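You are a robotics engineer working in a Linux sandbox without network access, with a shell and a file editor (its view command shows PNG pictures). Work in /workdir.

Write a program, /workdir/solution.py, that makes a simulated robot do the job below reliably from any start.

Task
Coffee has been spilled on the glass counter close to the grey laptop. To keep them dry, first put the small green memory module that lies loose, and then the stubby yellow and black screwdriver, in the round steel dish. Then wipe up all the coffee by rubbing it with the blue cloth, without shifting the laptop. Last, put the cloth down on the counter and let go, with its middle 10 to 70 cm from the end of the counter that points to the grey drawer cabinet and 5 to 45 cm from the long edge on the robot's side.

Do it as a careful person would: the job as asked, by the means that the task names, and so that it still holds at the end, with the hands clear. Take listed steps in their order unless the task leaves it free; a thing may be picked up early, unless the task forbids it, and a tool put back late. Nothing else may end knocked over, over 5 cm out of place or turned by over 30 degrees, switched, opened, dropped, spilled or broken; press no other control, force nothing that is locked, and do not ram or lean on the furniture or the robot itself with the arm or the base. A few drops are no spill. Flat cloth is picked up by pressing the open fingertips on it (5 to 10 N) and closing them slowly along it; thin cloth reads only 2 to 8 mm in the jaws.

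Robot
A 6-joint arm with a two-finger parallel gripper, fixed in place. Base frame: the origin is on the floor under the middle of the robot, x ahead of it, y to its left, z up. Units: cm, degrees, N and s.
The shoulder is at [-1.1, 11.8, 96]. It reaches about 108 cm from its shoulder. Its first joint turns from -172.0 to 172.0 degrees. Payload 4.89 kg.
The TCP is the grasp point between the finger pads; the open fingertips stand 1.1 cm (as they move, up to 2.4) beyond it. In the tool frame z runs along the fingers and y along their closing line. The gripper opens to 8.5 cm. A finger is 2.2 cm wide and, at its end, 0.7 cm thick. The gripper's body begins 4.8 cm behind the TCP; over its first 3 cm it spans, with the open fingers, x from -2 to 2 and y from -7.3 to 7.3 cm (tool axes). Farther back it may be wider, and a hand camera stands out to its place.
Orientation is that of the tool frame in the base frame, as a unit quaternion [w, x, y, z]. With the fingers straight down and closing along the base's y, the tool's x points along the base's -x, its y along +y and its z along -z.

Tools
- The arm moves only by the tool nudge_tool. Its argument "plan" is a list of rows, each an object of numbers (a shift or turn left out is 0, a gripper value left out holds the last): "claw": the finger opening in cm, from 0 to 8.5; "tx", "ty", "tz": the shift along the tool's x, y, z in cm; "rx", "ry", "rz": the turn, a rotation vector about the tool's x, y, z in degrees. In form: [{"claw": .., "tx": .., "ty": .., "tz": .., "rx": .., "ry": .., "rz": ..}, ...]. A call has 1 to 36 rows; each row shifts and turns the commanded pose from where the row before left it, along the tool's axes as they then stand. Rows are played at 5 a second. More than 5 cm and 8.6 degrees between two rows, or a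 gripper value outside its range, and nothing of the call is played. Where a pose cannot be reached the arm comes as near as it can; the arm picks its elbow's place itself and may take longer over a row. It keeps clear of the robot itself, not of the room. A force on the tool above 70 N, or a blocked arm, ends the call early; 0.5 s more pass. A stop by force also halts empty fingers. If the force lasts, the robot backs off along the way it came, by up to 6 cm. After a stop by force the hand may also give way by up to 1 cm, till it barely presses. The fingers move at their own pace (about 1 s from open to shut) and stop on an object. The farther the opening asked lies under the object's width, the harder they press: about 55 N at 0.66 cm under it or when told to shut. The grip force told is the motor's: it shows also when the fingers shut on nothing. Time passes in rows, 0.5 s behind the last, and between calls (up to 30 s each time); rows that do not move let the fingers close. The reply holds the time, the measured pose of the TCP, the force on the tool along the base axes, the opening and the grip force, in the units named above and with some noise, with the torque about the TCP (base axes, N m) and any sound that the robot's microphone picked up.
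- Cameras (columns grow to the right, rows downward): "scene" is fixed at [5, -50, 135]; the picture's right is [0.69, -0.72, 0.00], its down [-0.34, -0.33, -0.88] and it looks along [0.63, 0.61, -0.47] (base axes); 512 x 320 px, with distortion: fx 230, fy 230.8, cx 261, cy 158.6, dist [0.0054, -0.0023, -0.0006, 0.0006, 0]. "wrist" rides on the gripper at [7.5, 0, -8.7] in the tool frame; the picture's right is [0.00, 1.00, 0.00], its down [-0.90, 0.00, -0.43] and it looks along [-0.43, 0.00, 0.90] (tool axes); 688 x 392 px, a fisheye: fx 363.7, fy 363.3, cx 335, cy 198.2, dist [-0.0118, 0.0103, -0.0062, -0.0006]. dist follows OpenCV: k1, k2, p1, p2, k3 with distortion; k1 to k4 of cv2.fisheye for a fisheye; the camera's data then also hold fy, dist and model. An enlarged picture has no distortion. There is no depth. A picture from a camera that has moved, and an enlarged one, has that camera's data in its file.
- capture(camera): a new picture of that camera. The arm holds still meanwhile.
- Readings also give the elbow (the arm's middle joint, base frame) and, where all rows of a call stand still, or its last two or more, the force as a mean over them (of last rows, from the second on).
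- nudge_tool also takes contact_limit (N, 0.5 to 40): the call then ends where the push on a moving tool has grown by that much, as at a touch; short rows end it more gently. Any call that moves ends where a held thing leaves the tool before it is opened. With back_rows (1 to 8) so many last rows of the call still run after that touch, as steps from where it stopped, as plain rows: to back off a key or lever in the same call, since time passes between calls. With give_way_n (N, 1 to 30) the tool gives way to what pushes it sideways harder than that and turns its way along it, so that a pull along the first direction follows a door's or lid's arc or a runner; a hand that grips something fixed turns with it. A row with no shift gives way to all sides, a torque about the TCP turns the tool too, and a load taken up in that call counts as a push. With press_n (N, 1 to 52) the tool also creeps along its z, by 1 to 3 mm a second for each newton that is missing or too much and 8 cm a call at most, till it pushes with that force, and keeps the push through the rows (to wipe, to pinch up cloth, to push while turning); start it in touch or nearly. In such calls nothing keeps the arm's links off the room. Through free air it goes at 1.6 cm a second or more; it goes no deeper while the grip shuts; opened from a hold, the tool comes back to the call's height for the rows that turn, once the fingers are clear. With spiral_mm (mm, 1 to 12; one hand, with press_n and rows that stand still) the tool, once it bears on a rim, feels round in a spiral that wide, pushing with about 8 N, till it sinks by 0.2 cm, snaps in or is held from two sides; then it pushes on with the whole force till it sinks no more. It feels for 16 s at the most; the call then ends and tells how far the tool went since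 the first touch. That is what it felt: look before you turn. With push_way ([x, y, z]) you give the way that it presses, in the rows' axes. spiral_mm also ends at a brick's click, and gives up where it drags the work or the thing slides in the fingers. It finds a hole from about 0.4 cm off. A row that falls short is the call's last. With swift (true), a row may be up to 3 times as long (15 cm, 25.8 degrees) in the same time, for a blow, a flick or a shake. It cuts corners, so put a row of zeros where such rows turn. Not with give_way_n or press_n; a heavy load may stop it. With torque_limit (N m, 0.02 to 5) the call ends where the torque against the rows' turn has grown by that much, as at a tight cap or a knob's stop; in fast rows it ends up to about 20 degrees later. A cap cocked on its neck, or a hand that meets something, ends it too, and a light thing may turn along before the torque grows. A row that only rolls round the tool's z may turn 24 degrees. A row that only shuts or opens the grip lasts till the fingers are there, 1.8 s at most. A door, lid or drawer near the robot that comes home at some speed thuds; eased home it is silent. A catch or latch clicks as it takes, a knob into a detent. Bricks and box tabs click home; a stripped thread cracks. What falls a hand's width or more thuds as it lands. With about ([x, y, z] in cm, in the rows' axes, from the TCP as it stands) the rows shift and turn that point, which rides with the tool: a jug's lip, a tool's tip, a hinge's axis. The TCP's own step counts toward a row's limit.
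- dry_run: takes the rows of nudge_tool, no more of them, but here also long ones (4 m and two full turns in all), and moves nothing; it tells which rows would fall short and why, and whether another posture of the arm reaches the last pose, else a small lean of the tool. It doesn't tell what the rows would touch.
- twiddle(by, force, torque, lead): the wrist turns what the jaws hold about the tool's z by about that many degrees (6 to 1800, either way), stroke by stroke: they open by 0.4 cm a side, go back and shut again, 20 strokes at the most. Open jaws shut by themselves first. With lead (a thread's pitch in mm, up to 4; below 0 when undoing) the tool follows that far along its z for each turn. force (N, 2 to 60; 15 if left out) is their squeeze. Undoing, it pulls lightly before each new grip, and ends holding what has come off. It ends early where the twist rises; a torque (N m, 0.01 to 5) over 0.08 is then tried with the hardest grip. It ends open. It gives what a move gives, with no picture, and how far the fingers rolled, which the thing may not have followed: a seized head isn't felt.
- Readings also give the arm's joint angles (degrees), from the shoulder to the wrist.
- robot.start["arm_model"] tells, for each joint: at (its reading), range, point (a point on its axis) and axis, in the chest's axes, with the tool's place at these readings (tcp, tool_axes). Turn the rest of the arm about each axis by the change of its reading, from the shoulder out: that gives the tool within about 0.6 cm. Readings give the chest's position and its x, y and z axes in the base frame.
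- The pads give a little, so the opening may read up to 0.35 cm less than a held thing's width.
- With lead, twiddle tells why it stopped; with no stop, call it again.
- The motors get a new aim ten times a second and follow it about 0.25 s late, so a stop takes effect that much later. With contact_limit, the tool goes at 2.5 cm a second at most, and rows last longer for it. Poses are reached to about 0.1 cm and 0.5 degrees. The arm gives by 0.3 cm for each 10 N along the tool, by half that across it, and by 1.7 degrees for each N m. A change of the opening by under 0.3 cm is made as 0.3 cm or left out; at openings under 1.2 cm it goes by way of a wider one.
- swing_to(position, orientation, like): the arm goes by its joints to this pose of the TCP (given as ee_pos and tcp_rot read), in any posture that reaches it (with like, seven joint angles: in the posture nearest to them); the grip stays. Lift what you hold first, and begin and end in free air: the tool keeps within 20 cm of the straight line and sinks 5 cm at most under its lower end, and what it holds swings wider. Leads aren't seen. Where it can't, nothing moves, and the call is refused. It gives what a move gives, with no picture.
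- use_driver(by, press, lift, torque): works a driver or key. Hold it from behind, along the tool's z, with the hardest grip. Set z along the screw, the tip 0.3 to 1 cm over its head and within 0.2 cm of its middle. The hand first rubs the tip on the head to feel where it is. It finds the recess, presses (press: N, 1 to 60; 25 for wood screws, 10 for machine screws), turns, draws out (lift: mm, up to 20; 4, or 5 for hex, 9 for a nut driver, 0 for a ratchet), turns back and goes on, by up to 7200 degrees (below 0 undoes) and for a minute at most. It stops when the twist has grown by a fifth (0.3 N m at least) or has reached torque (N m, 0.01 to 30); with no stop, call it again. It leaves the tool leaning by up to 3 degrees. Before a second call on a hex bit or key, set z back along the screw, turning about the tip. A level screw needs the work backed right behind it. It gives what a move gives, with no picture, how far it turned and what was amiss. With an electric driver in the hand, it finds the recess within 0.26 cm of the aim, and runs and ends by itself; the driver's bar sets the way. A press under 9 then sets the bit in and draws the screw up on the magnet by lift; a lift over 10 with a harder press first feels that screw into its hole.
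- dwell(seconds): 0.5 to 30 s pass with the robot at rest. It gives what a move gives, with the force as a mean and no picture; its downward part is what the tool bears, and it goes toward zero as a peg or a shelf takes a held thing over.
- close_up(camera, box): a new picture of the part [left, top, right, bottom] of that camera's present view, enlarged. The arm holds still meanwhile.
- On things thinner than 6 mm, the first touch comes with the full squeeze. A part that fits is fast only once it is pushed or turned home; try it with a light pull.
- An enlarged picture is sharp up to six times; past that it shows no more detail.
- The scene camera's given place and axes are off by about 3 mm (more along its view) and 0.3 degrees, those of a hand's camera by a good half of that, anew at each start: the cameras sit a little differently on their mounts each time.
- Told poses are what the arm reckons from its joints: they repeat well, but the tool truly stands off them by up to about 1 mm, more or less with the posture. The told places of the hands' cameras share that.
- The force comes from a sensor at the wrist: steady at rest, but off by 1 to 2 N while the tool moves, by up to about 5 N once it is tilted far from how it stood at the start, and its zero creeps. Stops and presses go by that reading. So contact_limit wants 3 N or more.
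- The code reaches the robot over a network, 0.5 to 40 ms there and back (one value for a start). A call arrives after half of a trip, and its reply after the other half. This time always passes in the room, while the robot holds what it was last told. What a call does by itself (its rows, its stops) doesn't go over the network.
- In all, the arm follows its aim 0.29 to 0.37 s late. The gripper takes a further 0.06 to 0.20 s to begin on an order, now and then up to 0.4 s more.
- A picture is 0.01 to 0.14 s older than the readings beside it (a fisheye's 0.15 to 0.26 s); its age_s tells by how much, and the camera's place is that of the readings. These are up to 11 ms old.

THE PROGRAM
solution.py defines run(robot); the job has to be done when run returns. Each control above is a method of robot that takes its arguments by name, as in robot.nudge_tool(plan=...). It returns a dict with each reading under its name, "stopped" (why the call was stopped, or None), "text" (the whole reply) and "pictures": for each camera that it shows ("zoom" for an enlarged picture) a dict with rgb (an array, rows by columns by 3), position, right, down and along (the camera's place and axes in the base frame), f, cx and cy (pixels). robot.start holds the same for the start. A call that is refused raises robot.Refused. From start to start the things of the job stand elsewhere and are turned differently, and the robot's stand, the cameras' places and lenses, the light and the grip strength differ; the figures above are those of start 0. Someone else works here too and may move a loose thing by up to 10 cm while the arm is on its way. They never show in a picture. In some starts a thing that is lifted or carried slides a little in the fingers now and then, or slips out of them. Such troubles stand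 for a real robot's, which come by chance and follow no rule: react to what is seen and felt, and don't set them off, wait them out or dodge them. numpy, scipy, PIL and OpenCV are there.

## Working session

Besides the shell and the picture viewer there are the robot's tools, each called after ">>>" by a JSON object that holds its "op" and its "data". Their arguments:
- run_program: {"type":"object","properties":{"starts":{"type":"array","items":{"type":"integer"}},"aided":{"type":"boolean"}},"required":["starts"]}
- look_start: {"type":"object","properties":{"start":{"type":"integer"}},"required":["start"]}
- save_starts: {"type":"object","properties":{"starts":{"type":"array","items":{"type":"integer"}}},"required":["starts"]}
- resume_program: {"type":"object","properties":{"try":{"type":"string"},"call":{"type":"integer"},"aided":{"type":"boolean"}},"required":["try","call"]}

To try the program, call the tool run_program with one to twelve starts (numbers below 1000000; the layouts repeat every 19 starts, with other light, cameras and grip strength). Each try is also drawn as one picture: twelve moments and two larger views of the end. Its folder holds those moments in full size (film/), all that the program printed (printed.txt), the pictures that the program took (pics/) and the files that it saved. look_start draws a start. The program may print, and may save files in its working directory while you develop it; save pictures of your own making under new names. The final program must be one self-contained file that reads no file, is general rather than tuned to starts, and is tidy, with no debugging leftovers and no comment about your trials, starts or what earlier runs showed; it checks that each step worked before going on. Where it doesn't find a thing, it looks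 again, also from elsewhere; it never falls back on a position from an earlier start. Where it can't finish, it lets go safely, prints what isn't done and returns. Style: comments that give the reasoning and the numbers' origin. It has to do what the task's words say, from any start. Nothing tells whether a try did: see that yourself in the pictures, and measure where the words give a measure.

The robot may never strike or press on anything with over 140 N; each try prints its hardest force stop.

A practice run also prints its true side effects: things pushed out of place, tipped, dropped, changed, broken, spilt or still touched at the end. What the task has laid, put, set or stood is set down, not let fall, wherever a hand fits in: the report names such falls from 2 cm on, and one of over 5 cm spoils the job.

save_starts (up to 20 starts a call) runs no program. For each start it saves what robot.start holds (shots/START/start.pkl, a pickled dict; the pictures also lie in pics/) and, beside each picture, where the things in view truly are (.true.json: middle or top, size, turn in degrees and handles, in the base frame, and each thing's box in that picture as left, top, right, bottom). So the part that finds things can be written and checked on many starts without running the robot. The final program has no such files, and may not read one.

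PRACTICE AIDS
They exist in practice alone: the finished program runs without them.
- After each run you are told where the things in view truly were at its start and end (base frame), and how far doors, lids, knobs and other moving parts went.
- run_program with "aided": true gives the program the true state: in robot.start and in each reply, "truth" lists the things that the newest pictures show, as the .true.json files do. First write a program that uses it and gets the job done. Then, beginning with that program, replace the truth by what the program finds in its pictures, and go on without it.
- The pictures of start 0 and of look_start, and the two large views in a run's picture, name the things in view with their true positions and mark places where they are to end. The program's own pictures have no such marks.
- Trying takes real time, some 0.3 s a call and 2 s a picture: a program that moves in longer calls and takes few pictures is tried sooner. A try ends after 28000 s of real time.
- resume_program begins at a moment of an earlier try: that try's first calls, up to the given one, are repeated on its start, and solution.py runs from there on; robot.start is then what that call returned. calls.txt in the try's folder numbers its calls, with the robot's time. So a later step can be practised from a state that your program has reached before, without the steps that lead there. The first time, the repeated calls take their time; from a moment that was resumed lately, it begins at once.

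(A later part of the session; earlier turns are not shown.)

>>> {"op": "run_program", "data": {"starts": [1,2,3,5,6,7,8,11], "aided": true}}

```text
start 1: the program ran to its end; ended at 1185 s after 368 calls; force stops 0; side effects: none; picture: runs/012_start1/film.png
truly, at the start (base frame, cm): eight gigabyte memory module middle [82.9, 24.2, 80.2], turned 6.0 degrees; steel parts dish middle [88.7, -23.6, 82.1], turned -157.0 degrees; stubby screwdriver middle [54.0, 27.9, 81.6], turned -132.0 degrees; cleaning cloth middle [69.2, 48.8, 80.1], its own corners [[57.4, 59.5, 80.1], [58.4, 37.7, 80.2], [80.4, 38.6, 80.1], [79.4, 60.3, 80.2]], 100% lying open; left counter top top [70.0, 51.0, 80.0], turned -90.0 degrees
truly, at the end (base frame, cm): eight gigabyte memory module middle [87.8, -26.3, 81.6], turned -16.0 degrees; steel parts dish middle [88.7, -23.6, 82.1], turned -157.0 degrees; stubby screwdriver middle [89.0, -22.4, 83.0], turned 166.0 degrees; cleaning cloth middle [68.6, 48.1, 82.0], its own corners [[66.8, 43.8, 80.5], [66.6, 47.9, 80.3], [69.2, 47.9, 80.1], [71.3, 50.4, 80.1]], 18% lying open; left counter top top [70.0, 51.0, 80.0], turned -90.0 degrees; laptop screw middle [53.1, -7.2, 80.3], turned -55.0 degrees; adapter box middle [78.9, -0.2, 65.5], turned -87.0 degrees; adapter box middle [79.9, 11.8, 65.5], turned -93.0 degrees; adapter box middle [78.3, -12.6, 65.5], turned -89.0 degrees; base cover middle [55.3, -27.3, 82.7], turned -85.0 degrees; adapter box middle [78.0, 24.0, 65.5], turned -88.0 degrees; hub box middle [61.6, 2.8, 62.7], turned -95.0 degrees; laptop lid middle [55.3, -27.3, 80.5], turned to -0.0 degrees (shut 0.0, open 135.0); laptop middle [55.4, -27.3, 81.6], turned -85.0 degrees; drive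 case box middle [60.7, -10.7, 62.5], turned -89.0 degrees; adapter box middle [79.8, -24.5, 65.5], turned -92.0 degrees
truly, parts that move: laptop lid turns from 0 (shut) to 135 (open) degrees: -0 at the start, -0 to -0 on the way, -0 at the end; disc tray slides from 0 (shut) to 115 (open) mm: 0 at the start, 0 to 0 on the way, 0 at the end; kitchen scale tare button slides from 0 (shut) to 2 (open) mm: -0 at the start, -0 to -0 on the way, -0 at the end; far left sliding door slides from 0 (shut) to 500 (open) mm: 0 at the start, 0 to 0 on the way, 0 at the end
Stopped: the cloth did not stay in the fingers, or some coffee still shows. Not done: wipe up the coffee and put the cloth down; see that both things are still in the dish.

start 2: the program ran to its end; ended at 487 s after 170 calls; force stops 0; side effects: none; picture: runs/012_start2/film.png
truly, at the start (base frame, cm): eight gigabyte memory module middle [54.8, 29.8, 80.2], turned 124.0 degrees; steel parts dish middle [80.9, -25.0, 82.1], turned 176.0 degrees; stubby screwdriver middle [66.2, 27.8, 81.6], turned -70.0 degrees; cleaning cloth middle [64.2, 48.8, 80.1], its own corners [[52.4, 59.4, 80.1], [53.4, 37.7, 80.2], [75.4, 38.6, 80.1], [74.4, 60.3, 80.2]], 100% lying open; left counter top top [65.0, 51.0, 80.0], turned -90.0 degrees; service cover middle [42.7, -26.3, 82.7], turned -85.0 degrees; base cover middle [50.3, -27.3, 82.7], turned -85.0 degrees; laptop middle [50.4, -27.3, 81.6], turned -85.0 degrees; laptop lid middle [50.3, -27.3, 80.5], turned to -0.0 degrees (shut 0.0, open 135.0); tester screwdriver middle [53.7, -51.9, 80.9], turned -177.0 degrees
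truly, at the end (base frame, cm): eight gigabyte memory module middle [80.4, -27.3, 81.6], turned 162.0 degrees; steel parts dish middle [80.9, -25.0, 82.1], turned 176.0 degrees; stubby screwdriver middle [81.3, -23.2, 83.0], turned 160.0 degrees; cleaning cloth middle [64.8, 49.3, 82.2], its own corners [[63.6, 49.6, 80.2], [63.6, 42.0, 80.1], [67.7, 50.7, 80.1], [68.4, 53.9, 80.2]], 16% lying open; left counter top top [65.0, 51.0, 80.0], turned -90.0 degrees; rear middle screw middle [58.5, -21.7, 82.2], turned -69.0 degrees; rear left corner screw middle [60.0, -10.0, 82.2], turned -82.0 degrees; base cover middle [50.3, -27.3, 82.7], turned -85.0 degrees; adapter box middle [74.8, -24.5, 65.5], turned -92.0 degrees; adapter box middle [73.3, -12.6, 65.5], turned -89.0 degrees; disc tray middle [103.0, -45.7, 80.5], slid to 0.0 (shut 0.0, open 11.5); laptop lid middle [50.3, -27.3, 80.5], turned to -0.0 degrees (shut 0.0, open 135.0); laptop middle [50.4, -27.3, 81.6], turned -85.0 degrees; optical drive middle [105.6, -45.0, 80.5], turned -90.0 degrees; adapter box middle [70.0, -38.0, 64.0], turned -87.0 degrees; adapter box middle [73.9, -0.2, 65.5], turned -88.0 degrees
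truly, parts that move: laptop lid turns from 0 (shut) to 135 (open) degrees: -0 at the start, -0 to -0 on the way, -0 at the end; spray bottle trigger turns from 0 (shut) to 20 (open) degrees: -0 at the start, -0 to -0 on the way, -0 at the end; kitchen scale tare button slides from 0 (shut) to 2 (open) mm: -0 at the start, -0 to -0 on the way, -0 at the end; disc tray slides from 0 (shut) to 115 (open) mm: 0 at the start, 0 to 0 on the way, 0 at the end; eject key slides from 0 (shut) to 1 (open) mm: -0 at the start, -0 to -0 on the way, -0 at the end; far left sliding door slides from 0 (shut) to 500 (open) mm: 0 at the start, 0 to 0 on the way, 0 at the end
Done: both things are in the dish, no coffee shows, and the cloth lies at its place.

start 3: the program ran to its end; ended at 335 s after 152 calls; force stops 0; side effects: none; picture: runs/012_start3/film.png
truly, at the start (base frame, cm): eight gigabyte memory module middle [87.7, 12.9, 80.2], turned -46.0 degrees; steel parts dish middle [94.0, -12.9, 82.1], turned 116.0 degrees; stubby screwdriver middle [68.2, 17.5, 81.6], turned -69.0 degrees; cleaning cloth middle [74.2, 43.8, 80.1], its own corners [[62.4, 54.4, 80.1], [63.4, 32.7, 80.2], [85.4, 33.6, 80.1], [84.4, 55.3, 80.2]], 100% lying open; left counter top top [75.0, 46.0, 80.0], turned -90.0 degrees; service cover middle [52.7, -31.3, 82.7], turned -85.0 degrees; base cover middle [60.3, -32.3, 82.7], turned -85.0 degrees; laptop middle [60.4, -32.3, 81.6], turned -85.0 degrees; laptop lid middle [60.3, -32.3, 80.5], turned to -0.0 degrees (shut 0.0, open 135.0); tester screwdriver middle [63.7, -56.9, 80.9], turned -177.0 degrees
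truly, at the end (base frame, cm): eight gigabyte memory module middle [93.6, -15.5, 81.6], turned -8.0 degrees; steel parts dish middle [94.0, -12.9, 82.1], turned 116.0 degrees; stubby screwdriver middle [98.1, -12.5, 84.2], turned -12.0 degrees; cleaning cloth middle [73.4, 42.7, 81.8], its own corners [[69.9, 42.0, 80.1], [68.6, 40.2, 80.2], [74.8, 46.0, 80.1], [78.4, 46.1, 80.2]], 20% lying open; rear left corner screw middle [70.0, -15.0, 82.2], turned -82.0 degrees; adapter box middle [83.9, -5.2, 65.5], turned -88.0 degrees; adapter box middle [83.3, -17.6, 65.5], turned -89.0 degrees; adapter box middle [84.9, 6.8, 65.5], turned -93.0 degrees; adapter box middle [84.8, -29.5, 65.5], turned -92.0 degrees; base cover middle [60.3, -32.3, 82.7], turned -85.0 degrees; laptop lid middle [60.3, -32.3, 80.5], turned to -0.0 degrees (shut 0.0, open 135.0); laptop middle [60.4, -32.3, 81.6], turned -85.0 degrees; hub box middle [66.6, -2.2, 62.7], turned -95.0 degrees; drive case box middle [65.7, -15.7, 62.5], turned -89.0 degrees; adapter box middle [83.0, 19.0, 65.5], turned -88.0 degrees
truly, parts that move: laptop lid turns from 0 (shut) to 135 (open) degrees: -0 at the start, -0 to -0 on the way, -0 at the end; kitchen scale tare button slides from 0 (shut) to 2 (open) mm: -0 at the start, -0 to -0 on the way, -0 at the end; spray bottle trigger turns from 0 (shut) to 20 (open) degrees: -0 at the start, -0 to -0 on the way, -0 at the end; eject key slides from 0 (shut) to 1 (open) mm: -0 at the start, -0 to -0 on the way, -0 at the end; far left sliding door slides from 0 (shut) to 500 (open) mm: 0 at the start, 0 to 0 on the way, 0 at the end
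Done: both things are in the dish, no coffee shows, and the cloth lies at its place.

start 5: the program ran to its end; ended at 342 s after 166 calls; force stops 0; side effects: none; picture: runs/012_start5/film.png
truly, at the start (base frame, cm): eight gigabyte memory module middle [65.3, 30.1, 80.2], turned 43.0 degrees; steel parts dish middle [87.3, -12.1, 82.1], turned -37.0 degrees; stubby screwdriver middle [52.9, 32.5, 81.6], turned -104.0 degrees; cleaning cloth middle [69.2, 53.8, 80.1], its own corners [[57.4, 64.4, 80.1], [58.4, 42.7, 80.2], [80.4, 43.6, 80.1], [79.4, 65.3, 80.2]], 100% lying open; left counter top top [70.0, 56.0, 80.0], turned -90.0 degrees
truly, at the end (base frame, cm): eight gigabyte memory module middle [85.3, -11.5, 81.6], turned 82.0 degrees; steel parts dish middle [87.3, -12.1, 82.1], turned -37.0 degrees; stubby screwdriver middle [87.9, -12.5, 83.0], turned 175.0 degrees; cleaning cloth middle [68.6, 53.7, 81.5], its own corners [[68.0, 51.5, 80.1], [67.0, 49.4, 80.4], [70.3, 55.1, 80.1], [71.6, 51.3, 80.8]], 20% lying open; left counter top top [70.0, 56.0, 80.0], turned -90.0 degrees; laptop screw middle [74.7, -16.9, 80.2], turned -30.0 degrees; rear left corner screw middle [65.0, -5.0, 82.2], turned -82.0 degrees; rear middle screw middle [63.5, -16.7, 82.2], turned -69.0 degrees; adapter box middle [78.3, -7.6, 65.5], turned -89.0 degrees; adapter box middle [79.8, -19.5, 65.5], turned -92.0 degrees; base cover middle [55.3, -22.3, 82.7], turned -85.0 degrees; adapter box middle [78.9, 4.8, 65.5], turned -88.0 degrees; laptop lid middle [55.3, -22.3, 80.5], turned to -0.0 degrees (shut 0.0, open 135.0); disc tray middle [108.0, -40.7, 80.5], slid to 0.0 (shut 0.0, open 11.5); laptop middle [55.4, -22.3, 81.6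], turned -85.0 degrees; optical drive middle [110.6, -40.0, 80.5], turned -90.0 degrees
truly, parts that move: laptop lid turns from 0 (shut) to 135 (open) degrees: -0 at the start, -0 to -0 on the way, -0 at the end; kitchen scale tare button slides from 0 (shut) to 2 (open) mm: -0 at the start, -0 to -0 on the way, -0 at the end; disc tray slides from 0 (shut) to 115 (open) mm: 0 at the start, 0 to 0 on the way, 0 at the end; eject key slides from 0 (shut) to 1 (open) mm: -0 at the start, -0 to -0 on the way, -0 at the end; spray bottle trigger turns from 0 (shut) to 20 (open) degrees: -0 at the start, -0 to -0 on the way, -0 at the end; far left sliding door slides from 0 (shut) to 500 (open) mm: 0 at the start, 0 to 0 on the way, 0 at the end
Done: both things are in the dish, no coffee shows, and the cloth lies at its place.

start 6: the program ran to its end; ended at 1237 s after 371 calls; force stops 0; side effects: none; picture: runs/012_start6/film.png
truly, at the start (base frame, cm): eight gigabyte memory module middle [92.4, 14.5, 80.2], turned 36.0 degrees; steel parts dish middle [91.7, -36.3, 82.1], turned -63.0 degrees; stubby screwdriver middle [67.4, 21.8, 81.6], turned 77.0 degrees; cleaning cloth middle [69.2, 43.8, 80.1], its own corners [[57.4, 54.4, 80.1], [58.4, 32.7, 80.2], [80.4, 33.6, 80.1], [79.4, 55.3, 80.2]], 100% lying open; left counter top top [70.0, 46.0, 80.0], turned -90.0 degrees; eject pin middle [49.8, 33.2, 80.0], turned -55.0 degrees
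truly, at the end (base frame, cm): eight gigabyte memory module middle [92.6, -33.9, 81.6], turned -24.0 degrees; steel parts dish middle [91.7, -36.3, 82.1], turned -63.0 degrees; stubby screwdriver middle [94.6, -39.5, 84.1], turned -22.0 degrees; cleaning cloth middle [67.9, 43.6, 82.2], its own corners [[64.1, 43.1, 81.2], [63.9, 41.6, 80.3], [67.4, 42.9, 80.1], [68.7, 45.5, 80.1]], 15% lying open; left counter top top [70.0, 46.0, 80.0], turned -90.0 degrees; adapter box middle [78.9, -5.2, 65.5], turned -88.0 degrees; adapter box middle [79.9, 6.8, 65.5], turned -93.0 degrees; adapter box middle [78.3, -17.6, 65.5], turned -89.0 degrees; base cover middle [55.3, -32.3, 82.7], turned -85.0 degrees; hub box middle [61.6, -2.2, 62.7], turned -95.0 degrees; adapter box middle [78.0, 19.0, 65.5], turned -88.0 degrees; laptop lid middle [55.3, -32.3, 80.5], turned to -0.0 degrees (shut 0.0, open 135.0); laptop middle [55.4, -32.3, 81.6], turned -85.0 degrees; drive case box middle [60.7, -15.7, 62.5], turned -89.0 degrees; adapter box middle [79.8, -29.5, 65.5], turned -92.0 degrees
truly, parts that move: spray bottle trigger turns from 0 (shut) to 20 (open) degrees: -0 at the start, -0 to -0 on the way, -0 at the end; kitchen scale tare button slides from 0 (shut) to 2 (open) mm: -0 at the start, -0 to -0 on the way, -0 at the end; laptop lid turns from 0 (shut) to 135 (open) degrees: -0 at the start, -0 to -0 on the way, -0 at the end; disc tray slides from 0 (shut) to 115 (open) mm: 0 at the start, 0 to 0 on the way, 0 at the end; far left sliding door slides from 0 (shut) to 500 (open) mm: 0 at the start, 0 to 0 on the way, 0 at the end
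Stopped: the cloth did not stay in the fingers, or some coffee still shows. Not done: wipe up the coffee and put the cloth down; see that both things are still in the dish.

start 7: the program ran to its end; ended at 393 s after 144 calls; force stops 0; side effects: none; picture: runs/012_start7/film.png
truly, at the start (base frame, cm): eight gigabyte memory module middle [82.1, 14.0, 80.2], turned -97.0 degrees; steel parts dish middle [88.6, -38.5, 82.1], turned -43.0 degrees; stubby screwdriver middle [64.4, -0.2, 81.6], turned -51.0 degrees; cleaning cloth middle [69.2, 43.8, 80.1], its own corners [[57.4, 54.4, 80.1], [58.4, 32.7, 80.2], [80.4, 33.6, 80.1], [79.4, 55.3, 80.2]], 100% lying open; left counter top top [70.0, 46.0, 80.0], turned -90.0 degrees; service cover middle [47.7, -31.3, 82.7], turned -85.0 degrees; laptop middle [55.4, -32.3, 81.6], turned -85.0 degrees; base cover middle [55.3, -32.3, 82.7], turned -85.0 degrees; laptop lid middle [55.3, -32.3, 80.5], turned to -0.0 degrees (shut 0.0, open 135.0)
truly, at the end (base frame, cm): eight gigabyte memory module middle [90.0, -36.2, 81.6], turned 155.0 degrees; steel parts dish middle [88.6, -38.5, 82.1], turned -43.0 degrees; stubby screwdriver middle [87.7, -40.0, 83.0], turned -27.0 degrees; cleaning cloth middle [68.4, 43.5, 81.7], its own corners [[66.9, 45.7, 80.1], [62.3, 43.2, 80.1], [69.4, 40.6, 80.1], [73.3, 48.1, 80.3]], 19% lying open; left counter top top [70.0, 46.0, 80.0], turned -90.0 degrees; rear middle screw middle [63.5, -26.7, 82.2], turned -69.0 degrees; base cover middle [55.3, -32.3, 82.7], turned -85.0 degrees; laptop middle [55.4, -32.3, 81.6], turned -85.0 degrees; laptop lid middle [55.3, -32.3, 80.5], turned to -0.0 degrees (shut 0.0, open 135.0); rear left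 corner screw middle [65.0, -15.0, 82.2], turned -82.0 degrees; adapter box middle [79.8, -29.5, 65.5], turned -92.0 degrees; disc tray middle [108.0, -50.7, 80.5], slid to 0.0 (shut 0.0, open 11.5); adapter box middle [75.0, -43.0, 64.0], turned -87.0 degrees; optical drive middle [110.5, -50.0, 80.5], turned -90.0 degrees; tester screwdriver middle [58.7, -56.9, 80.9], turned -177.0 degrees; adapter box middle [78.3, -17.6, 65.5], turned -89.0 degrees
truly, parts that move: laptop lid turns from 0 (shut) to 135 (open) degrees: -0 at the start, -0 to -0 on the way, -0 at the end; kitchen scale tare button slides from 0 (shut) to 2 (open) mm: -0 at the start, -0 to -0 on the way, -0 at the end; spray bottle trigger turns from 0 (shut) to 20 (open) degrees: -0 at the start, -0 to -0 on the way, -0 at the end; disc tray slides from 0 (shut) to 115 (open) mm: 0 at the start, 0 to 0 on the way, 0 at the end; eject key slides from 0 (shut) to 1 (open) mm: -0 at the start, -0 to -0 on the way, -0 at the end; far left sliding door slides from 0 (shut) to 500 (open) mm: 0 at the start, 0 to 0 on the way, 0 at the end
Done: both things are in the dish, no coffee shows, and the cloth lies at its place.

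start 8: the program ran to its end; ended at 279 s after 122 calls; force stops 0; side effects: eight gigabyte memory module was let fall 4 cm into its place; picture: runs/012_start8/film.png
truly, at the start (base frame, cm): eight gigabyte memory module middle [91.8, 32.0, 80.2], turned 77.0 degrees; steel parts dish middle [90.4, -35.1, 82.1], turned 82.0 degrees; stubby screwdriver middle [51.9, 18.1, 81.6], turned 164.0 degrees; cleaning cloth middle [69.2, 48.8, 80.1], its own corners [[57.4, 59.5, 80.1], [58.4, 37.7, 80.2], [80.4, 38.6, 80.1], [79.4, 60.3, 80.2]], 100% lying open; left counter top top [70.0, 51.0, 80.0], turned -90.0 degrees
truly, at the end (base frame, cm): eight gigabyte memory module middle [90.2, -37.7, 81.6], turned -26.0 degrees; steel parts dish middle [90.4, -35.1, 82.1], turned 81.0 degrees; stubby screwdriver middle [90.9, -33.7, 83.0], turned 157.0 degrees; rear middle screw middle [63.5, -21.7, 82.2], turned -69.0 degrees; base cover middle [55.3, -27.3, 82.7], turned -85.0 degrees; disc tray middle [108.0, -45.6, 80.5], slid to 0.0 (shut 0.0, open 11.5); adapter box middle [79.8, -24.5, 65.5], turned -92.0 degrees; rear left corner screw middle [65.0, -9.9, 82.2], turned -82.0 degrees; optical drive middle [110.6, -45.0, 80.5], turned -90.0 degrees; laptop middle [55.4, -27.3, 81.6], turned -85.0 degrees; laptop lid middle [55.3, -27.3, 80.5], turned to -0.0 degrees (shut 0.0, open 135.0); adapter box middle [75.0, -38.0, 64.0], turned -87.0 degrees; adapter box middle [78.3, -12.6, 65.5], turned -89.0 degrees; tester screwdriver middle [58.8, -51.9, 80.9], turned -177.0 degrees; service cover middle [47.7, -26.3, 82.7], turned -85.0 degrees; cooling pad box middle [70.0, -57.0, 64.5], turned -91.0 degrees
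truly, parts that move: spray bottle trigger turns from 0 (shut) to 20 (open) degrees: -0 at the start, -0 to -0 on the way, -0 at the end; laptop lid turns from 0 (shut) to 135 (open) degrees: -0 at the start, -0 to -0 on the way, -0 at the end; disc tray slides from 0 (shut) to 115 (open) mm: 0 at the start, 0 to 0 on the way, 0 at the end; eject key slides from 0 (shut) to 1 (open) mm: -0 at the start, -0 to -0 on the way, -0 at the end; kitchen scale tare button slides from 0 (shut) to 2 (open) mm: -0 at the start, -0 to -0 on the way, -0 at the end; far left sliding door slides from 0 (shut) to 500 (open) mm: 0 at the start, 0 to 0 on the way, 0 at the end
Done: both things are in the dish, no coffee shows, and the cloth lies at its place.

start 11: the program ran to its end; ended at 343 s after 147 calls; force stops 0; side effects: none; picture: runs/012_start11/film.png
truly, at the start (base frame, cm): eight gigabyte memory module middle [94.4, 37.3, 80.2], turned -158.0 degrees; steel parts dish middle [93.5, -29.6, 82.1], turned -103.0 degrees; stubby screwdriver middle [61.5, 2.3, 81.6], turned 103.0 degrees; cleaning cloth middle [74.2, 53.8, 80.1], its own corners [[62.4, 64.4, 80.1], [63.4, 42.7, 80.2], [85.4, 43.6, 80.1], [84.4, 65.3, 80.2]], 100% lying open; left counter top top [75.0, 56.0, 80.0], turned -90.0 degrees
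truly, at the end (base frame, cm): eight gigabyte memory module middle [92.6, -32.1, 81.6], turned 160.0 degrees; steel parts dish middle [93.5, -29.6, 82.1], turned -103.0 degrees; stubby screwdriver middle [93.5, -28.1, 83.0], turned 162.0 degrees; cleaning cloth middle [72.7, 54.0, 81.7], its own corners [[67.7, 50.9, 80.1], [67.5, 52.5, 81.3], [73.9, 53.1, 80.4], [72.7, 57.5, 80.1]], 20% lying open; left counter top top [75.0, 56.0, 80.0], turned -90.0 degrees; rear middle screw middle [68.5, -16.7, 82.2], turned -69.0 degrees; base cover middle [60.3, -22.3, 82.7], turned -85.0 degrees; rear left corner screw middle [70.0, -5.0, 82.2], turned -82.0 degrees; laptop middle [60.4, -22.3, 81.6], turned -85.0 degrees; laptop lid middle [60.3, -22.3, 80.5], turned to -0.0 degrees (shut 0.0, open 135.0); adapter box middle [84.8, -19.5, 65.5], turned -92.0 degrees; disc tray middle [113.0, -40.7, 80.5], slid to 0.0 (shut 0.0, open 11.5); adapter box middle [80.0, -33.0, 64.0], turned -87.0 degrees; optical drive middle [115.6, -40.0, 80.5], turned -90.0 degrees; adapter box middle [83.3, -7.6, 65.5], turned -89.0 degrees; tester screwdriver middle [63.7, -46.9, 80.9], turned -177.0 degrees
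truly, parts that move: laptop lid turns from 0 (shut) to 135 (open) degrees: -0 at the start, -0 to -0 on the way, -0 at the end; spray bottle trigger turns from 0 (shut) to 20 (open) degrees: -0 at the start, -0 to -0 on the way, -0 at the end; disc tray slides from 0 (shut) to 115 (open) mm: 0 at the start, 0 to 0 on the way, 0 at the end; eject key slides from 0 (shut) to 1 (open) mm: -0 at the start, -0 to -0 on the way, -0 at the end; kitchen scale tare button slides from 0 (shut) to 2 (open) mm: -0 at the start, -0 to -0 on the way, -0 at the end; far left sliding door slides from 0 (shut) to 500 (open) mm: 0 at the start, 0 to 0 on the way, 0 at the end
Done: both things are in the dish, no coffee shows, and the cloth lies at its place.
```

```bash
cd /workdir; cat > dev/brief.sh <<'E'
#!/bin/bash
# brief.sh rundir : decisions and stops only
grep -E '^  [A-Z]|find_traces|find_coffee|left the tool|thud|sound|Trace' $1/log.txt | grep -vE 'CHOOSE_|ROUTE|PUT_IN' | cut -c1-150 | sed 's/^ *//; s/; the commanded.*//' | tr '\n' ';' | sed 's/memory module/M/g; s/screwdriver/S/g; s/ -> /=/g'; echo
E
chmod +x dev/brief.sh; for s in 1 2 3 5 6 7 8 11; do echo "== $s"; dev/brief.sh runs/012_start$s | cut -c1-1300; done
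```

```text
== 1
find_coffee=arr(705, 2)~[75.4  7.2];IS_IN_DISH M=False;PICK M=Hold(M,0);LOWER=1.41;PLACE=None;IS_IN_DISH M=True;IS_IN_DISH S=False;PICK S=Hold(S,0);LOWER=1.37;PLACE=None;IS_IN_DISH S=True;find_coffee=arr(6614, 2)~[75.5  7.2];find_traces=arr(932, 2)~[75.2  8.5];INSPECT=arr(7546, 2)~[75.5  7.3];LOCATE_CLOTH=[69.07 48.94];PINCH=True;WIPE=True;LOCATE_CLOTH=[68.2  50.15];LAY_DOWN=None;find_coffee=None;find_traces=arr(4, 2)~[85.6 -5.7];INSPECT=arr(4, 2)~[85.6 -5.7];LOCATE_CLOTH=[68.02 50.37];PINCH=True;WIPE=True;LOCATE_CLOTH=[67.67 50.32];LAY_DOWN=None;find_coffee=None;find_traces=arr(8, 2)~[85.5 -5.7];INSPECT=arr(8, 2)~[85.5 -5.7];LOCATE_CLOTH=[67.81 50.33];PINCH=True;WIPE=True;LOCATE_CLOTH=[68.25 50.17];LAY_DOWN=None;find_coffee=None;find_traces=arr(10, 2)~[85.5 -5.7];INSPECT=arr(10, 2)~[85.5 -5.7];LOCATE_CLOTH=[68.2  50.39];PINCH=True;WIPE=True;LOCATE_CLOTH=[67.97 50.11];LAY_DOWN=None;find_coffee=None;find_traces=arr(11, 2)~[85.5 -5.7];INSPECT=arr(11, 2)~[85.5 -5.7];LOCATE_CLOTH=[68.24 48.33];PINCH=True;WIPE=True;LOCATE_CLOTH=[67.96 50.28];LAY_DOWN=None;find_coffee=None;find_traces=arr(8, 2)~[85.5 -5.7];INSPECT=arr(8, 2)~[85.5 -5.7];LOCATE_CLOTH=[67.87 50.28];#325 t1025 n32 [67.89, 50.25, 82.22] F [0.2, 0.3, 0.5] w 4.2 0.1 stopped in row 17: the held thing left the tool;PINCH=True;W
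== 2
find_coffee=arr(711, 2)~[70.4  7.1];IS_IN_DISH M=False;PICK M=Hold(M,0);LOWER=1.38;PLACE=None;IS_IN_DISH M=True;IS_IN_DISH S=False;PICK S=Hold(S,0);LOWER=1.39;PLACE=None;IS_IN_DISH S=True;find_coffee=arr(6685, 2)~[70.4  7. ];find_traces=arr(941, 2)~[70.   8.2];INSPECT=arr(7626, 2)~[70.4  7.1];LOCATE_CLOTH=[64.12 48.75];PINCH=True;WIPE=True;LOCATE_CLOTH=[63.23 47.91];LAY_DOWN=None;find_coffee=None;find_traces=arr(11, 2)~[80.4 -5.8];INSPECT=arr(11, 2)~[80.4 -5.8];LOCATE_CLOTH=[63.18 47.91];PINCH=True;WIPE=True;LOCATE_CLOTH=[64.22 50.66];LAY_DOWN=None;find_coffee=None;find_traces=None;INSPECT=None;IS_IN_DISH M=True;IS_IN_DISH S=True;
== 3
find_coffee=arr(458, 2)~[78.7  2.5];IS_IN_DISH M=False;PICK M=None;IS_IN_DISH M=False;PICK M=Hold(M,0);LOWER=1.39;PLACE=None;IS_IN_DISH M=True;IS_IN_DISH S=False;PICK S=Hold(S,0);LOWER=3.45;LOWER=3.36;LOWER=3.17;PLACE=None;IS_IN_DISH S=True;find_coffee=arr(7020, 2)~[80.3  2.1];find_traces=arr(64, 2)~[77.4  1.1];INSPECT=arr(7084, 2)~[80.3  2.1];LOCATE_CLOTH=[73.74 43.64];PINCH=False;LOCATE_CLOTH=[73.96 43.09];PINCH=True;WIPE=True;LOCATE_CLOTH=[71.88 41.62];LAY_DOWN=None;find_coffee=None;find_traces=None;INSPECT=None;IS_IN_DISH M=True;IS_IN_DISH S=True;
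== 5
find_coffee=arr(743, 2)~[75.1 12. ];IS_IN_DISH M=False;PICK M=Hold(M,0);#24 t42 n31 [62.61, 17.38, 87.28] F [0.5, 0.0, 0.0] w 2.4 0.1 stopped in row 7: the held thing left the tool;PLACE=None;IS_IN_DISH M=False;PICK M=Hold(M,0);#42 t70 n26 [68.38, 1.55, 87.21] F [0.1, 0.0, -0.1] w 2.4 0.1 stopped in row 13: the held thing left the tool;PLACE=None;IS_IN_DISH M=False;PICK M=Hold(M,0);#58 t96 n16 [81.13, -10.26, 87.38] F [-0.2, 0.3, -0.1] w 2.4 0.0 stopped in row 11: the held thing left the tool;PLACE=None;IS_IN_DISH M=False;PICK M=Hold(M,90);LOWER=1.38;PLACE=None;IS_IN_DISH M=True;IS_IN_DISH S=False;PICK S=Hold(S,0);LOWER=1.37;PLACE=None;IS_IN_DISH S=True;find_coffee=arr(7021, 2)~[75.2 12. ];find_traces=arr(879, 2)~[75.  13.4];INSPECT=arr(7900, 2)~[75.2 12.2];LOCATE_CLOTH=[68.98 53.33];PINCH=True;WIPE=True;LOCATE_CLOTH=[68.17 53.93];LAY_DOWN=None;find_coffee=None;find_traces=None;INSPECT=None;IS_IN_DISH M=True;IS_IN_DISH S=True;
== 6
find_coffee=arr(681, 2)~[75.   1.7];IS_IN_DISH M=False;PICK M=Hold(M,0);LOWER=1.37;PLACE=None;IS_IN_DISH M=True;IS_IN_DISH S=False;PICK S=Hold(S,0);LOWER=2.51;PLACE=None;IS_IN_DISH S=True;find_coffee=arr(6507, 2)~[75.1  1.7];find_traces=arr(987, 2)~[74.7  3.2];INSPECT=arr(7494, 2)~[75.1  1.9];LOCATE_CLOTH=[68.96 43.45];PINCH=True;WIPE=True;LOCATE_CLOTH=[68.67 44.1 ];LAY_DOWN=None;find_coffee=None;find_traces=arr(8, 2)~[ 85.2 -11.2];INSPECT=arr(8, 2)~[ 85.2 -11.2];LOCATE_CLOTH=[68.72 44.03];PINCH=True;WIPE=True;LOCATE_CLOTH=[68.55 43.29];LAY_DOWN=None;find_coffee=None;find_traces=arr(13, 2)~[ 85.2 -11.1];INSPECT=arr(13, 2)~[ 85.2 -11.1];LOCATE_CLOTH=[68.53 43.19];PINCH=True;WIPE=True;LOCATE_CLOTH=[68.27 43.48];LAY_DOWN=None;find_coffee=None;find_traces=arr(6, 2)~[ 85.1 -11.2];INSPECT=arr(6, 2)~[ 85.1 -11.2];LOCATE_CLOTH=[68.28 43.54];#228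 t691 n32 [68.42, 43.46, 82.1] F [0.2, -0.3, 0.6] w 5.04 0.1 stopped in row 15: the held thing left the tool;PINCH=True;WIPE=True;LOCATE_CLOTH=[68.31 43.37];LAY_DOWN=None;find_coffee=None;find_traces=arr(23, 2)~[ 86. -11.];INSPECT=arr(23, 2)~[ 86. -11.];LOCATE_CLOTH=[68.27 43.41];PINCH=True;WIPE=True;LOCATE_CLOTH=[68.12 43.48];LAY_DOWN=None;find_coffee=None;find_traces=arr(10, 2)~[ 85.2 -11.1];INSPECT=arr(10, 2)~[ 85.2 -11.1];LOCATE_CLOTH=[68.12 4
== 7
find_coffee=arr(706, 2)~[75.   1.7];IS_IN_DISH M=False;PICK M=Hold(M,0);LOWER=1.37;PLACE=None;IS_IN_DISH M=True;IS_IN_DISH S=False;PICK S=Hold(S,0);LOWER=1.38;PLACE=None;IS_IN_DISH S=True;find_coffee=arr(6648, 2)~[75.5  1.8];find_traces=arr(66, 2)~[80.3 -5.5];INSPECT=arr(6714, 2)~[75.5  1.7];LOCATE_CLOTH=[68.87 43.29];PINCH=False;LOCATE_CLOTH=[69.21 43.08];PINCH=False;LOCATE_CLOTH=[69.52 42.76];PINCH=True;WIPE=True;LOCATE_CLOTH=[68.22 42.99];LAY_DOWN=None;find_coffee=None;find_traces=None;INSPECT=None;IS_IN_DISH M=True;IS_IN_DISH S=True;
== 8
find_coffee=arr(697, 2)~[75.2  6.8];IS_IN_DISH M=False;PICK M=Hold(M,0);#29 t52 n3 [89.38, -37.51, 87.34] F [-0.8, 0.3, -0.6] w 2.4 0.1 stopped in row 3: the held thing left the tool;LOWER=1.67;PLACE=None;IS_IN_DISH M=True;IS_IN_DISH S=False;PICK S=Hold(S,0);LOWER=1.46;PLACE=None;IS_IN_DISH S=True;find_coffee=arr(6340, 2)~[75.4  6.9];find_traces=arr(903, 2)~[74.9  8. ];INSPECT=arr(7243, 2)~[75.4  7. ];LOCATE_CLOTH=[68.94 48.58];PINCH=True;WIPE=True;LOCATE_CLOTH=[68.88 49.4 ];LAY_DOWN=None;find_coffee=None;find_traces=None;INSPECT=None;IS_IN_DISH M=True;IS_IN_DISH S=True;
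== 11
find_coffee=arr(699, 2)~[79.9 12. ];IS_IN_DISH M=False;PICK M=Hold(M,0);LOWER=1.39;PLACE=None;IS_IN_DISH M=True;IS_IN_DISH S=False;PICK S=Hold(S,0);LOWER=1.44;PLACE=None;IS_IN_DISH S=True;find_coffee=arr(6436, 2)~[80.1 11.9];find_traces=arr(871, 2)~[79.4 13.1];INSPECT=arr(7307, 2)~[80.  12.1];LOCATE_CLOTH=[72.84 52.21];PINCH=False;LOCATE_CLOTH=[72.09 52.49];PINCH=True;WIPE=True;LOCATE_CLOTH=[71.89 54.02];LAY_DOWN=None;find_coffee=None;find_traces=None;INSPECT=None;IS_IN_DISH M=True;IS_IN_DISH S=True;
```

```bash
cd /workdir && f(){ grep -v 'picture$' $1 | sed 's/the force on the tool changed.*/TOUCH/; s/; the commanded.*//' | cut -c1-130; }; echo == 3; f runs/012_start3/log.txt | sed -n '/CHOOSE_GRASP screwdriver/,/PUT_IN_DISH screw/p'; echo == 6; f runs/012_start6/log.txt | sed -n '/CHOOSE_GRASP screwdriver/,/PLACE ->.*None/p'; echo == 7;  f runs/012_start7/log.txt | sed -n '/LOCATE_CLOTH/,/PINCH -> True/p' | head -36
```

```text
== 3
  CHOOSE_GRASP screwdriver -> ((0,3.40,5.60),Pose([67.  19.5 81.9],[-70.   0.   0.]))
    #53 t92 n15 [66.97, 19.51, 87.92] F [-0.5, 0.7, -1.6] w 5.64 0.1 
  find_thing screwdriver -> Found(67.45,19.60,112,s0.78)
    #55 t94 n3 [67.48, 19.59, 86.91] F [-0.1, 0.4, -1.2] w 5.64 0.1 
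    #56 t98 n16 [67.47, 19.58, 82.92] F [0.7, 0.3, -0.7] w 5.64 0.1 
    #57 t100 n4 [67.47, 19.58, 82.92] F [0.4, 0.3, -0.7] w 3.6 33.3 
  PICK screwdriver -> Hold(screwdriver,0)
    #58 dry every row is in reach
  CHOOSE_PLACE -> ([ 96.19 -11.6 ],[-8.16  0.38 -0.16])
    #59 t102 n7 [67.47, 19.58, 87.83] F [-0.3, 0.5, -1.8] w 3.6 32.7 
  ROUTE -> [89.45 12.4 ]
    #60 t108 n27 [96.1, -11.68, 87.69] F [0.8, 0.3, -2.1] w 3.6 32.9 
      TRUE  screwdriver [98.3, -12.2, 86.4] -11.0 1 
  find_dish -> Found(93.79,-12.75,0,s0.71)
    #62 t109 n3 [95.95, -11.81, 87.65] F [0.3, 0.2, -2.2] w 3.6 33.0 
    #63 t111 n22 [96.07, -11.84, 86.38] F [0.6, 0.2, -1.1] w 3.6 32.6 stopped in row 8: TOUCH
  LOWER -> 3.45
    #64 dry every row is in reach
  CHOOSE_PLACE -> ([ 96.04 -11.75],[-8.27  0.69  0.05])
    #65 t113 n4 [95.94, -11.81, 87.84] F [0.4, 0.3, -2.0] w 3.6 32.2 
    #66 t114 n4 [96.07, -11.74, 87.85] F [0.4, -0.4, -2.0] w 3.6 32.1 
      TRUE  screwdriver [98.2, -12.2, 86.7] -11.0 1 
  find_dish -> Found(93.84,-12.70,0,s0.72)
    #68 t116 n3 [96.07, -11.74, 87.86] F [0.4, -0.5, -1.6] w 3.6 32.7 
    #69 t118 n23 [96.16, -11.69, 86.29] F [0.3, 0.0, -1.6] w 3.6 33.1 stopped in row 9: TOUCH
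  LOWER -> 3.36
    #70 dry every row is in reach
  CHOOSE_PLACE -> ([ 96.09 -11.7 ],[-8.24  1.03  0.08])
    #71 t120 n4 [96.13, -11.72, 87.82] F [0.8, 0.2, -3.1] w 3.6 32.7 
    #72 t121 n4 [96.04, -11.69, 87.83] F [0.4, 0.3, -1.4] w 3.6 32.6 
  find_dish -> Found(93.89,-12.65,0,s0.73)
    #74 t122 n3 [96.12, -11.64, 87.9] F [0.4, 0.1, -1.8] w 3.6 33.2 
    #75 t125 n23 [96.09, -11.67, 86.11] F [1.1, 0.3, -2.3] w 3.55 32.6 stopped in row 10: TOUCH
  LOWER -> 3.17
    #76 t126 n4 [96.09, -11.67, 86.11] F [1.2, 0.5, -1.4] w 4.44 0.1 
    #77 t128 n7 [95.8, -11.62, 93.05] F [0.5, 0.1, -1.1] w 4.44 0.0 
  PLACE -> None
    #78 t130 n4 [90.43, -10.93, 97.06] F [0.5, -0.2, -0.6] w 4.44 0.1 
    #79 t132 n4 [90.43, -10.92, 97.05] F [0.3, -0.5, -0.5] w 8.52 0.1 
    #80 t133 n3 [90.27, -10.86, 96.99] F [0.0, 0.4, -1.0] w 8.52 0.0 
      TRUE  screwdriver [98.1, -12.5, 84.2] -12.0 30 
  find_thing screwdriver -> Found(96.87,-12.07,-10,s0.81)
  find_dish -> Found(93.92,-12.62,0,s0.69)
  find_thing screwdriver -> Found(96.02,-11.92,-10,s0.86)
  IS_IN_DISH screwdriver -> True
  PUT_IN_DISH screwdriver -> None
== 6
  CHOOSE_GRASP screwdriver -> ((0,3.40,5.60),Pose([66.6 19.5 82. ],[78.  0. -0.]))
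    #40 t71 n12 [66.61, 19.45, 88.02] F [0.0, 0.1, 0.0] w 5.64 0.1 
  find_thing screwdriver -> Found(67.25,19.65,-104,s0.81)
    #42 t72 n3 [67.22, 19.65, 86.95] F [-0.1, -0.3, 0.4] w 5.64 0.0 
    #43 t76 n16 [67.25, 19.64, 82.9] F [0.4, 0.1, 0.1] w 5.64 0.1 
    #44 t78 n4 [67.23, 19.64, 82.92] F [0.3, -0.2, 0.4] w 3.51 38.2 
  PICK screwdriver -> Hold(screwdriver,0)
    #45 dry would fall short: row 3 (row 3: joint 3 at its end (1 is at 
    #46 dry would fall short: row 3 (row 3: joint 3 at its end (1 is at 
    #47 dry would fall short: row 3 (row 3: joint 3 at its end (1 is at 
    #48 dry every row is in reach
  CHOOSE_PLACE -> ([ 92.76 -38.72],[-2.31e+01  9.16e+00  2.00e-02])
    #49 t81 n7 [67.2, 19.68, 87.88] F [0.1, -0.2, -1.9] w 3.51 38.8 
  ROUTE -> [85.22 11.28]
    #50 t88 n36 [92.41, -38.53, 88.01] F [-0.3, 0.7, -1.7] w 3.51 38.6 
    #51 t90 n2 [92.43, -38.51, 88.04] F [0.2, 0.6, -1.5] w 3.51 39.0 
      TRUE  screwdriver [94.6, -39.3, 87.1] -20.0 10 
  find_dish -> Found(91.56,-36.42,0,s0.70)
    #53 t91 n3 [92.42, -38.46, 88.06] F [-0.6, 0.7, -1.7] w 3.51 38.6 
    #54 t94 n23 [92.5, -38.5, 85.54] F [0.1, 0.0, -1.3] w 3.51 37.6 stopped in row 13: TOUCH
  LOWER -> 2.51
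    #55 t96 n4 [92.51, -38.5, 85.56] F [-0.4, -0.3, -0.8] w 4.35 0.1 
    #56 t98 n7 [91.42, -38.02, 92.53] F [0.0, -0.1, -1.6] w 4.35 0.0 
  PLACE -> None
== 7
  LOCATE_CLOTH -> [68.87 43.29]
    #69 t121 n11 [69.09, 43.22, 86.07] F [0.0, -0.4, 0.1] w 8.47 0.0 
    #70 t126 n24 [69.13, 43.23, 81.21] F [-0.2, -0.3, 1.4] w 8.47 0.8 stopped in row 23: TOUCH
    #72 t145 n32 [69.1, 43.27, 82.5] F [-0.3, -1.1, 6.3] w 0.24 6.0 
  PINCH -> False
    #73 t146 n3 [69.1, 43.26, 82.72] F [0.5, -0.4, -0.2] w 0.24 5.4 
    #74 t148 n4 [69.1, 43.26, 82.72] F [0.4, -0.4, -0.3] w 4.99 0.0 
    #75 t150 n6 [69.03, 43.28, 97.05] F [0.3, 0.1, -0.7] w 4.99 0.0 
    #76 t152 n4 [69.03, 43.28, 97.05] F [0.0, -0.1, -0.8] w 8.47 0.1 
    #77 t154 n6 [71.96, 39.16, 107.99] F [0.6, -0.5, -0.8] w 8.47 0.0 
      TRUE eaning cloth [69.4, 43.3, 80.8]   0.74
    #79 t156 n5 [66.28, 47.47, 107.97] F [0.6, -1.0, -0.6] w 8.47 0.1 
  find_cloth -> arr(2139, 2)~[69.2 43.1]
  LOCATE_CLOTH -> [69.21 43.08]
    #81 t159 n11 [69.13, 43.27, 86.05] F [0.4, -0.1, 0.2] w 8.47 0.0 
    #82 t164 n24 [69.17, 43.28, 81.23] F [0.6, 0.2, 1.1] w 8.47 0.4 stopped in row 23: TOUCH
    #84 t184 n32 [69.2, 43.24, 82.55] F [-0.5, -0.7, 7.9] w 0.48 7.3 
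  PINCH -> False
    #85 t185 n3 [69.15, 43.26, 82.78] F [0.2, -0.2, 0.0] w 0.2 52.8 
    #86 t187 n4 [69.15, 43.26, 82.78] F [0.5, -0.1, -0.1] w 4.99 0.0 
    #87 t189 n6 [69.2, 43.28, 96.93] F [0.2, 0.0, -0.7] w 4.99 0.0 
    #88 t191 n4 [69.2, 43.28, 96.93] F [0.2, 0.0, -0.7] w 8.47 0.0 
    #89 t193 n6 [72.04, 39.17, 108.03] F [0.0, 0.0, -1.3] w 8.47 0.0 
      TRUE eaning cloth [69.5, 43.0, 81.1]   0.6
    #91 t195 n5 [66.35, 47.38, 108.0] F [0.6, -0.6, -0.8] w 8.47 0.1 
  find_cloth -> arr(1683, 2)~[69.5 42.8]
  LOCATE_CLOTH -> [69.52 42.76]
    #93 t198 n11 [69.71, 42.88, 86.02] F [0.7, -1.0, 0.5] w 8.47 0.1 
    #94 t203 n24 [69.61, 42.78, 81.28] F [0.0, 0.0, 1.3] w 8.51 0.9 stopped in row 23: TOUCH
    #96 t218 n32 [69.63, 42.72, 82.6] F [0.2, 0.2, 6.6] w 0.48 15.8 
    #97 t221 n13 [69.65, 42.84, 98.04] F [0.5, 0.0, -1.3] w 0.44 15.5 
  PINCH -> True
  LOCATE_CLOTH -> [68.22 42.99]
  LAY_DOWN -> None
    #131 t379 n15 [70.23, -3.48, 99.95] F [0.3, -0.3, -1.1] w 8.47 0.0 
    #133 t381 n5 [69.86, 6.61, 99.96] F [0.2, -0.9, -1.7] w 8.47 0.1 
```

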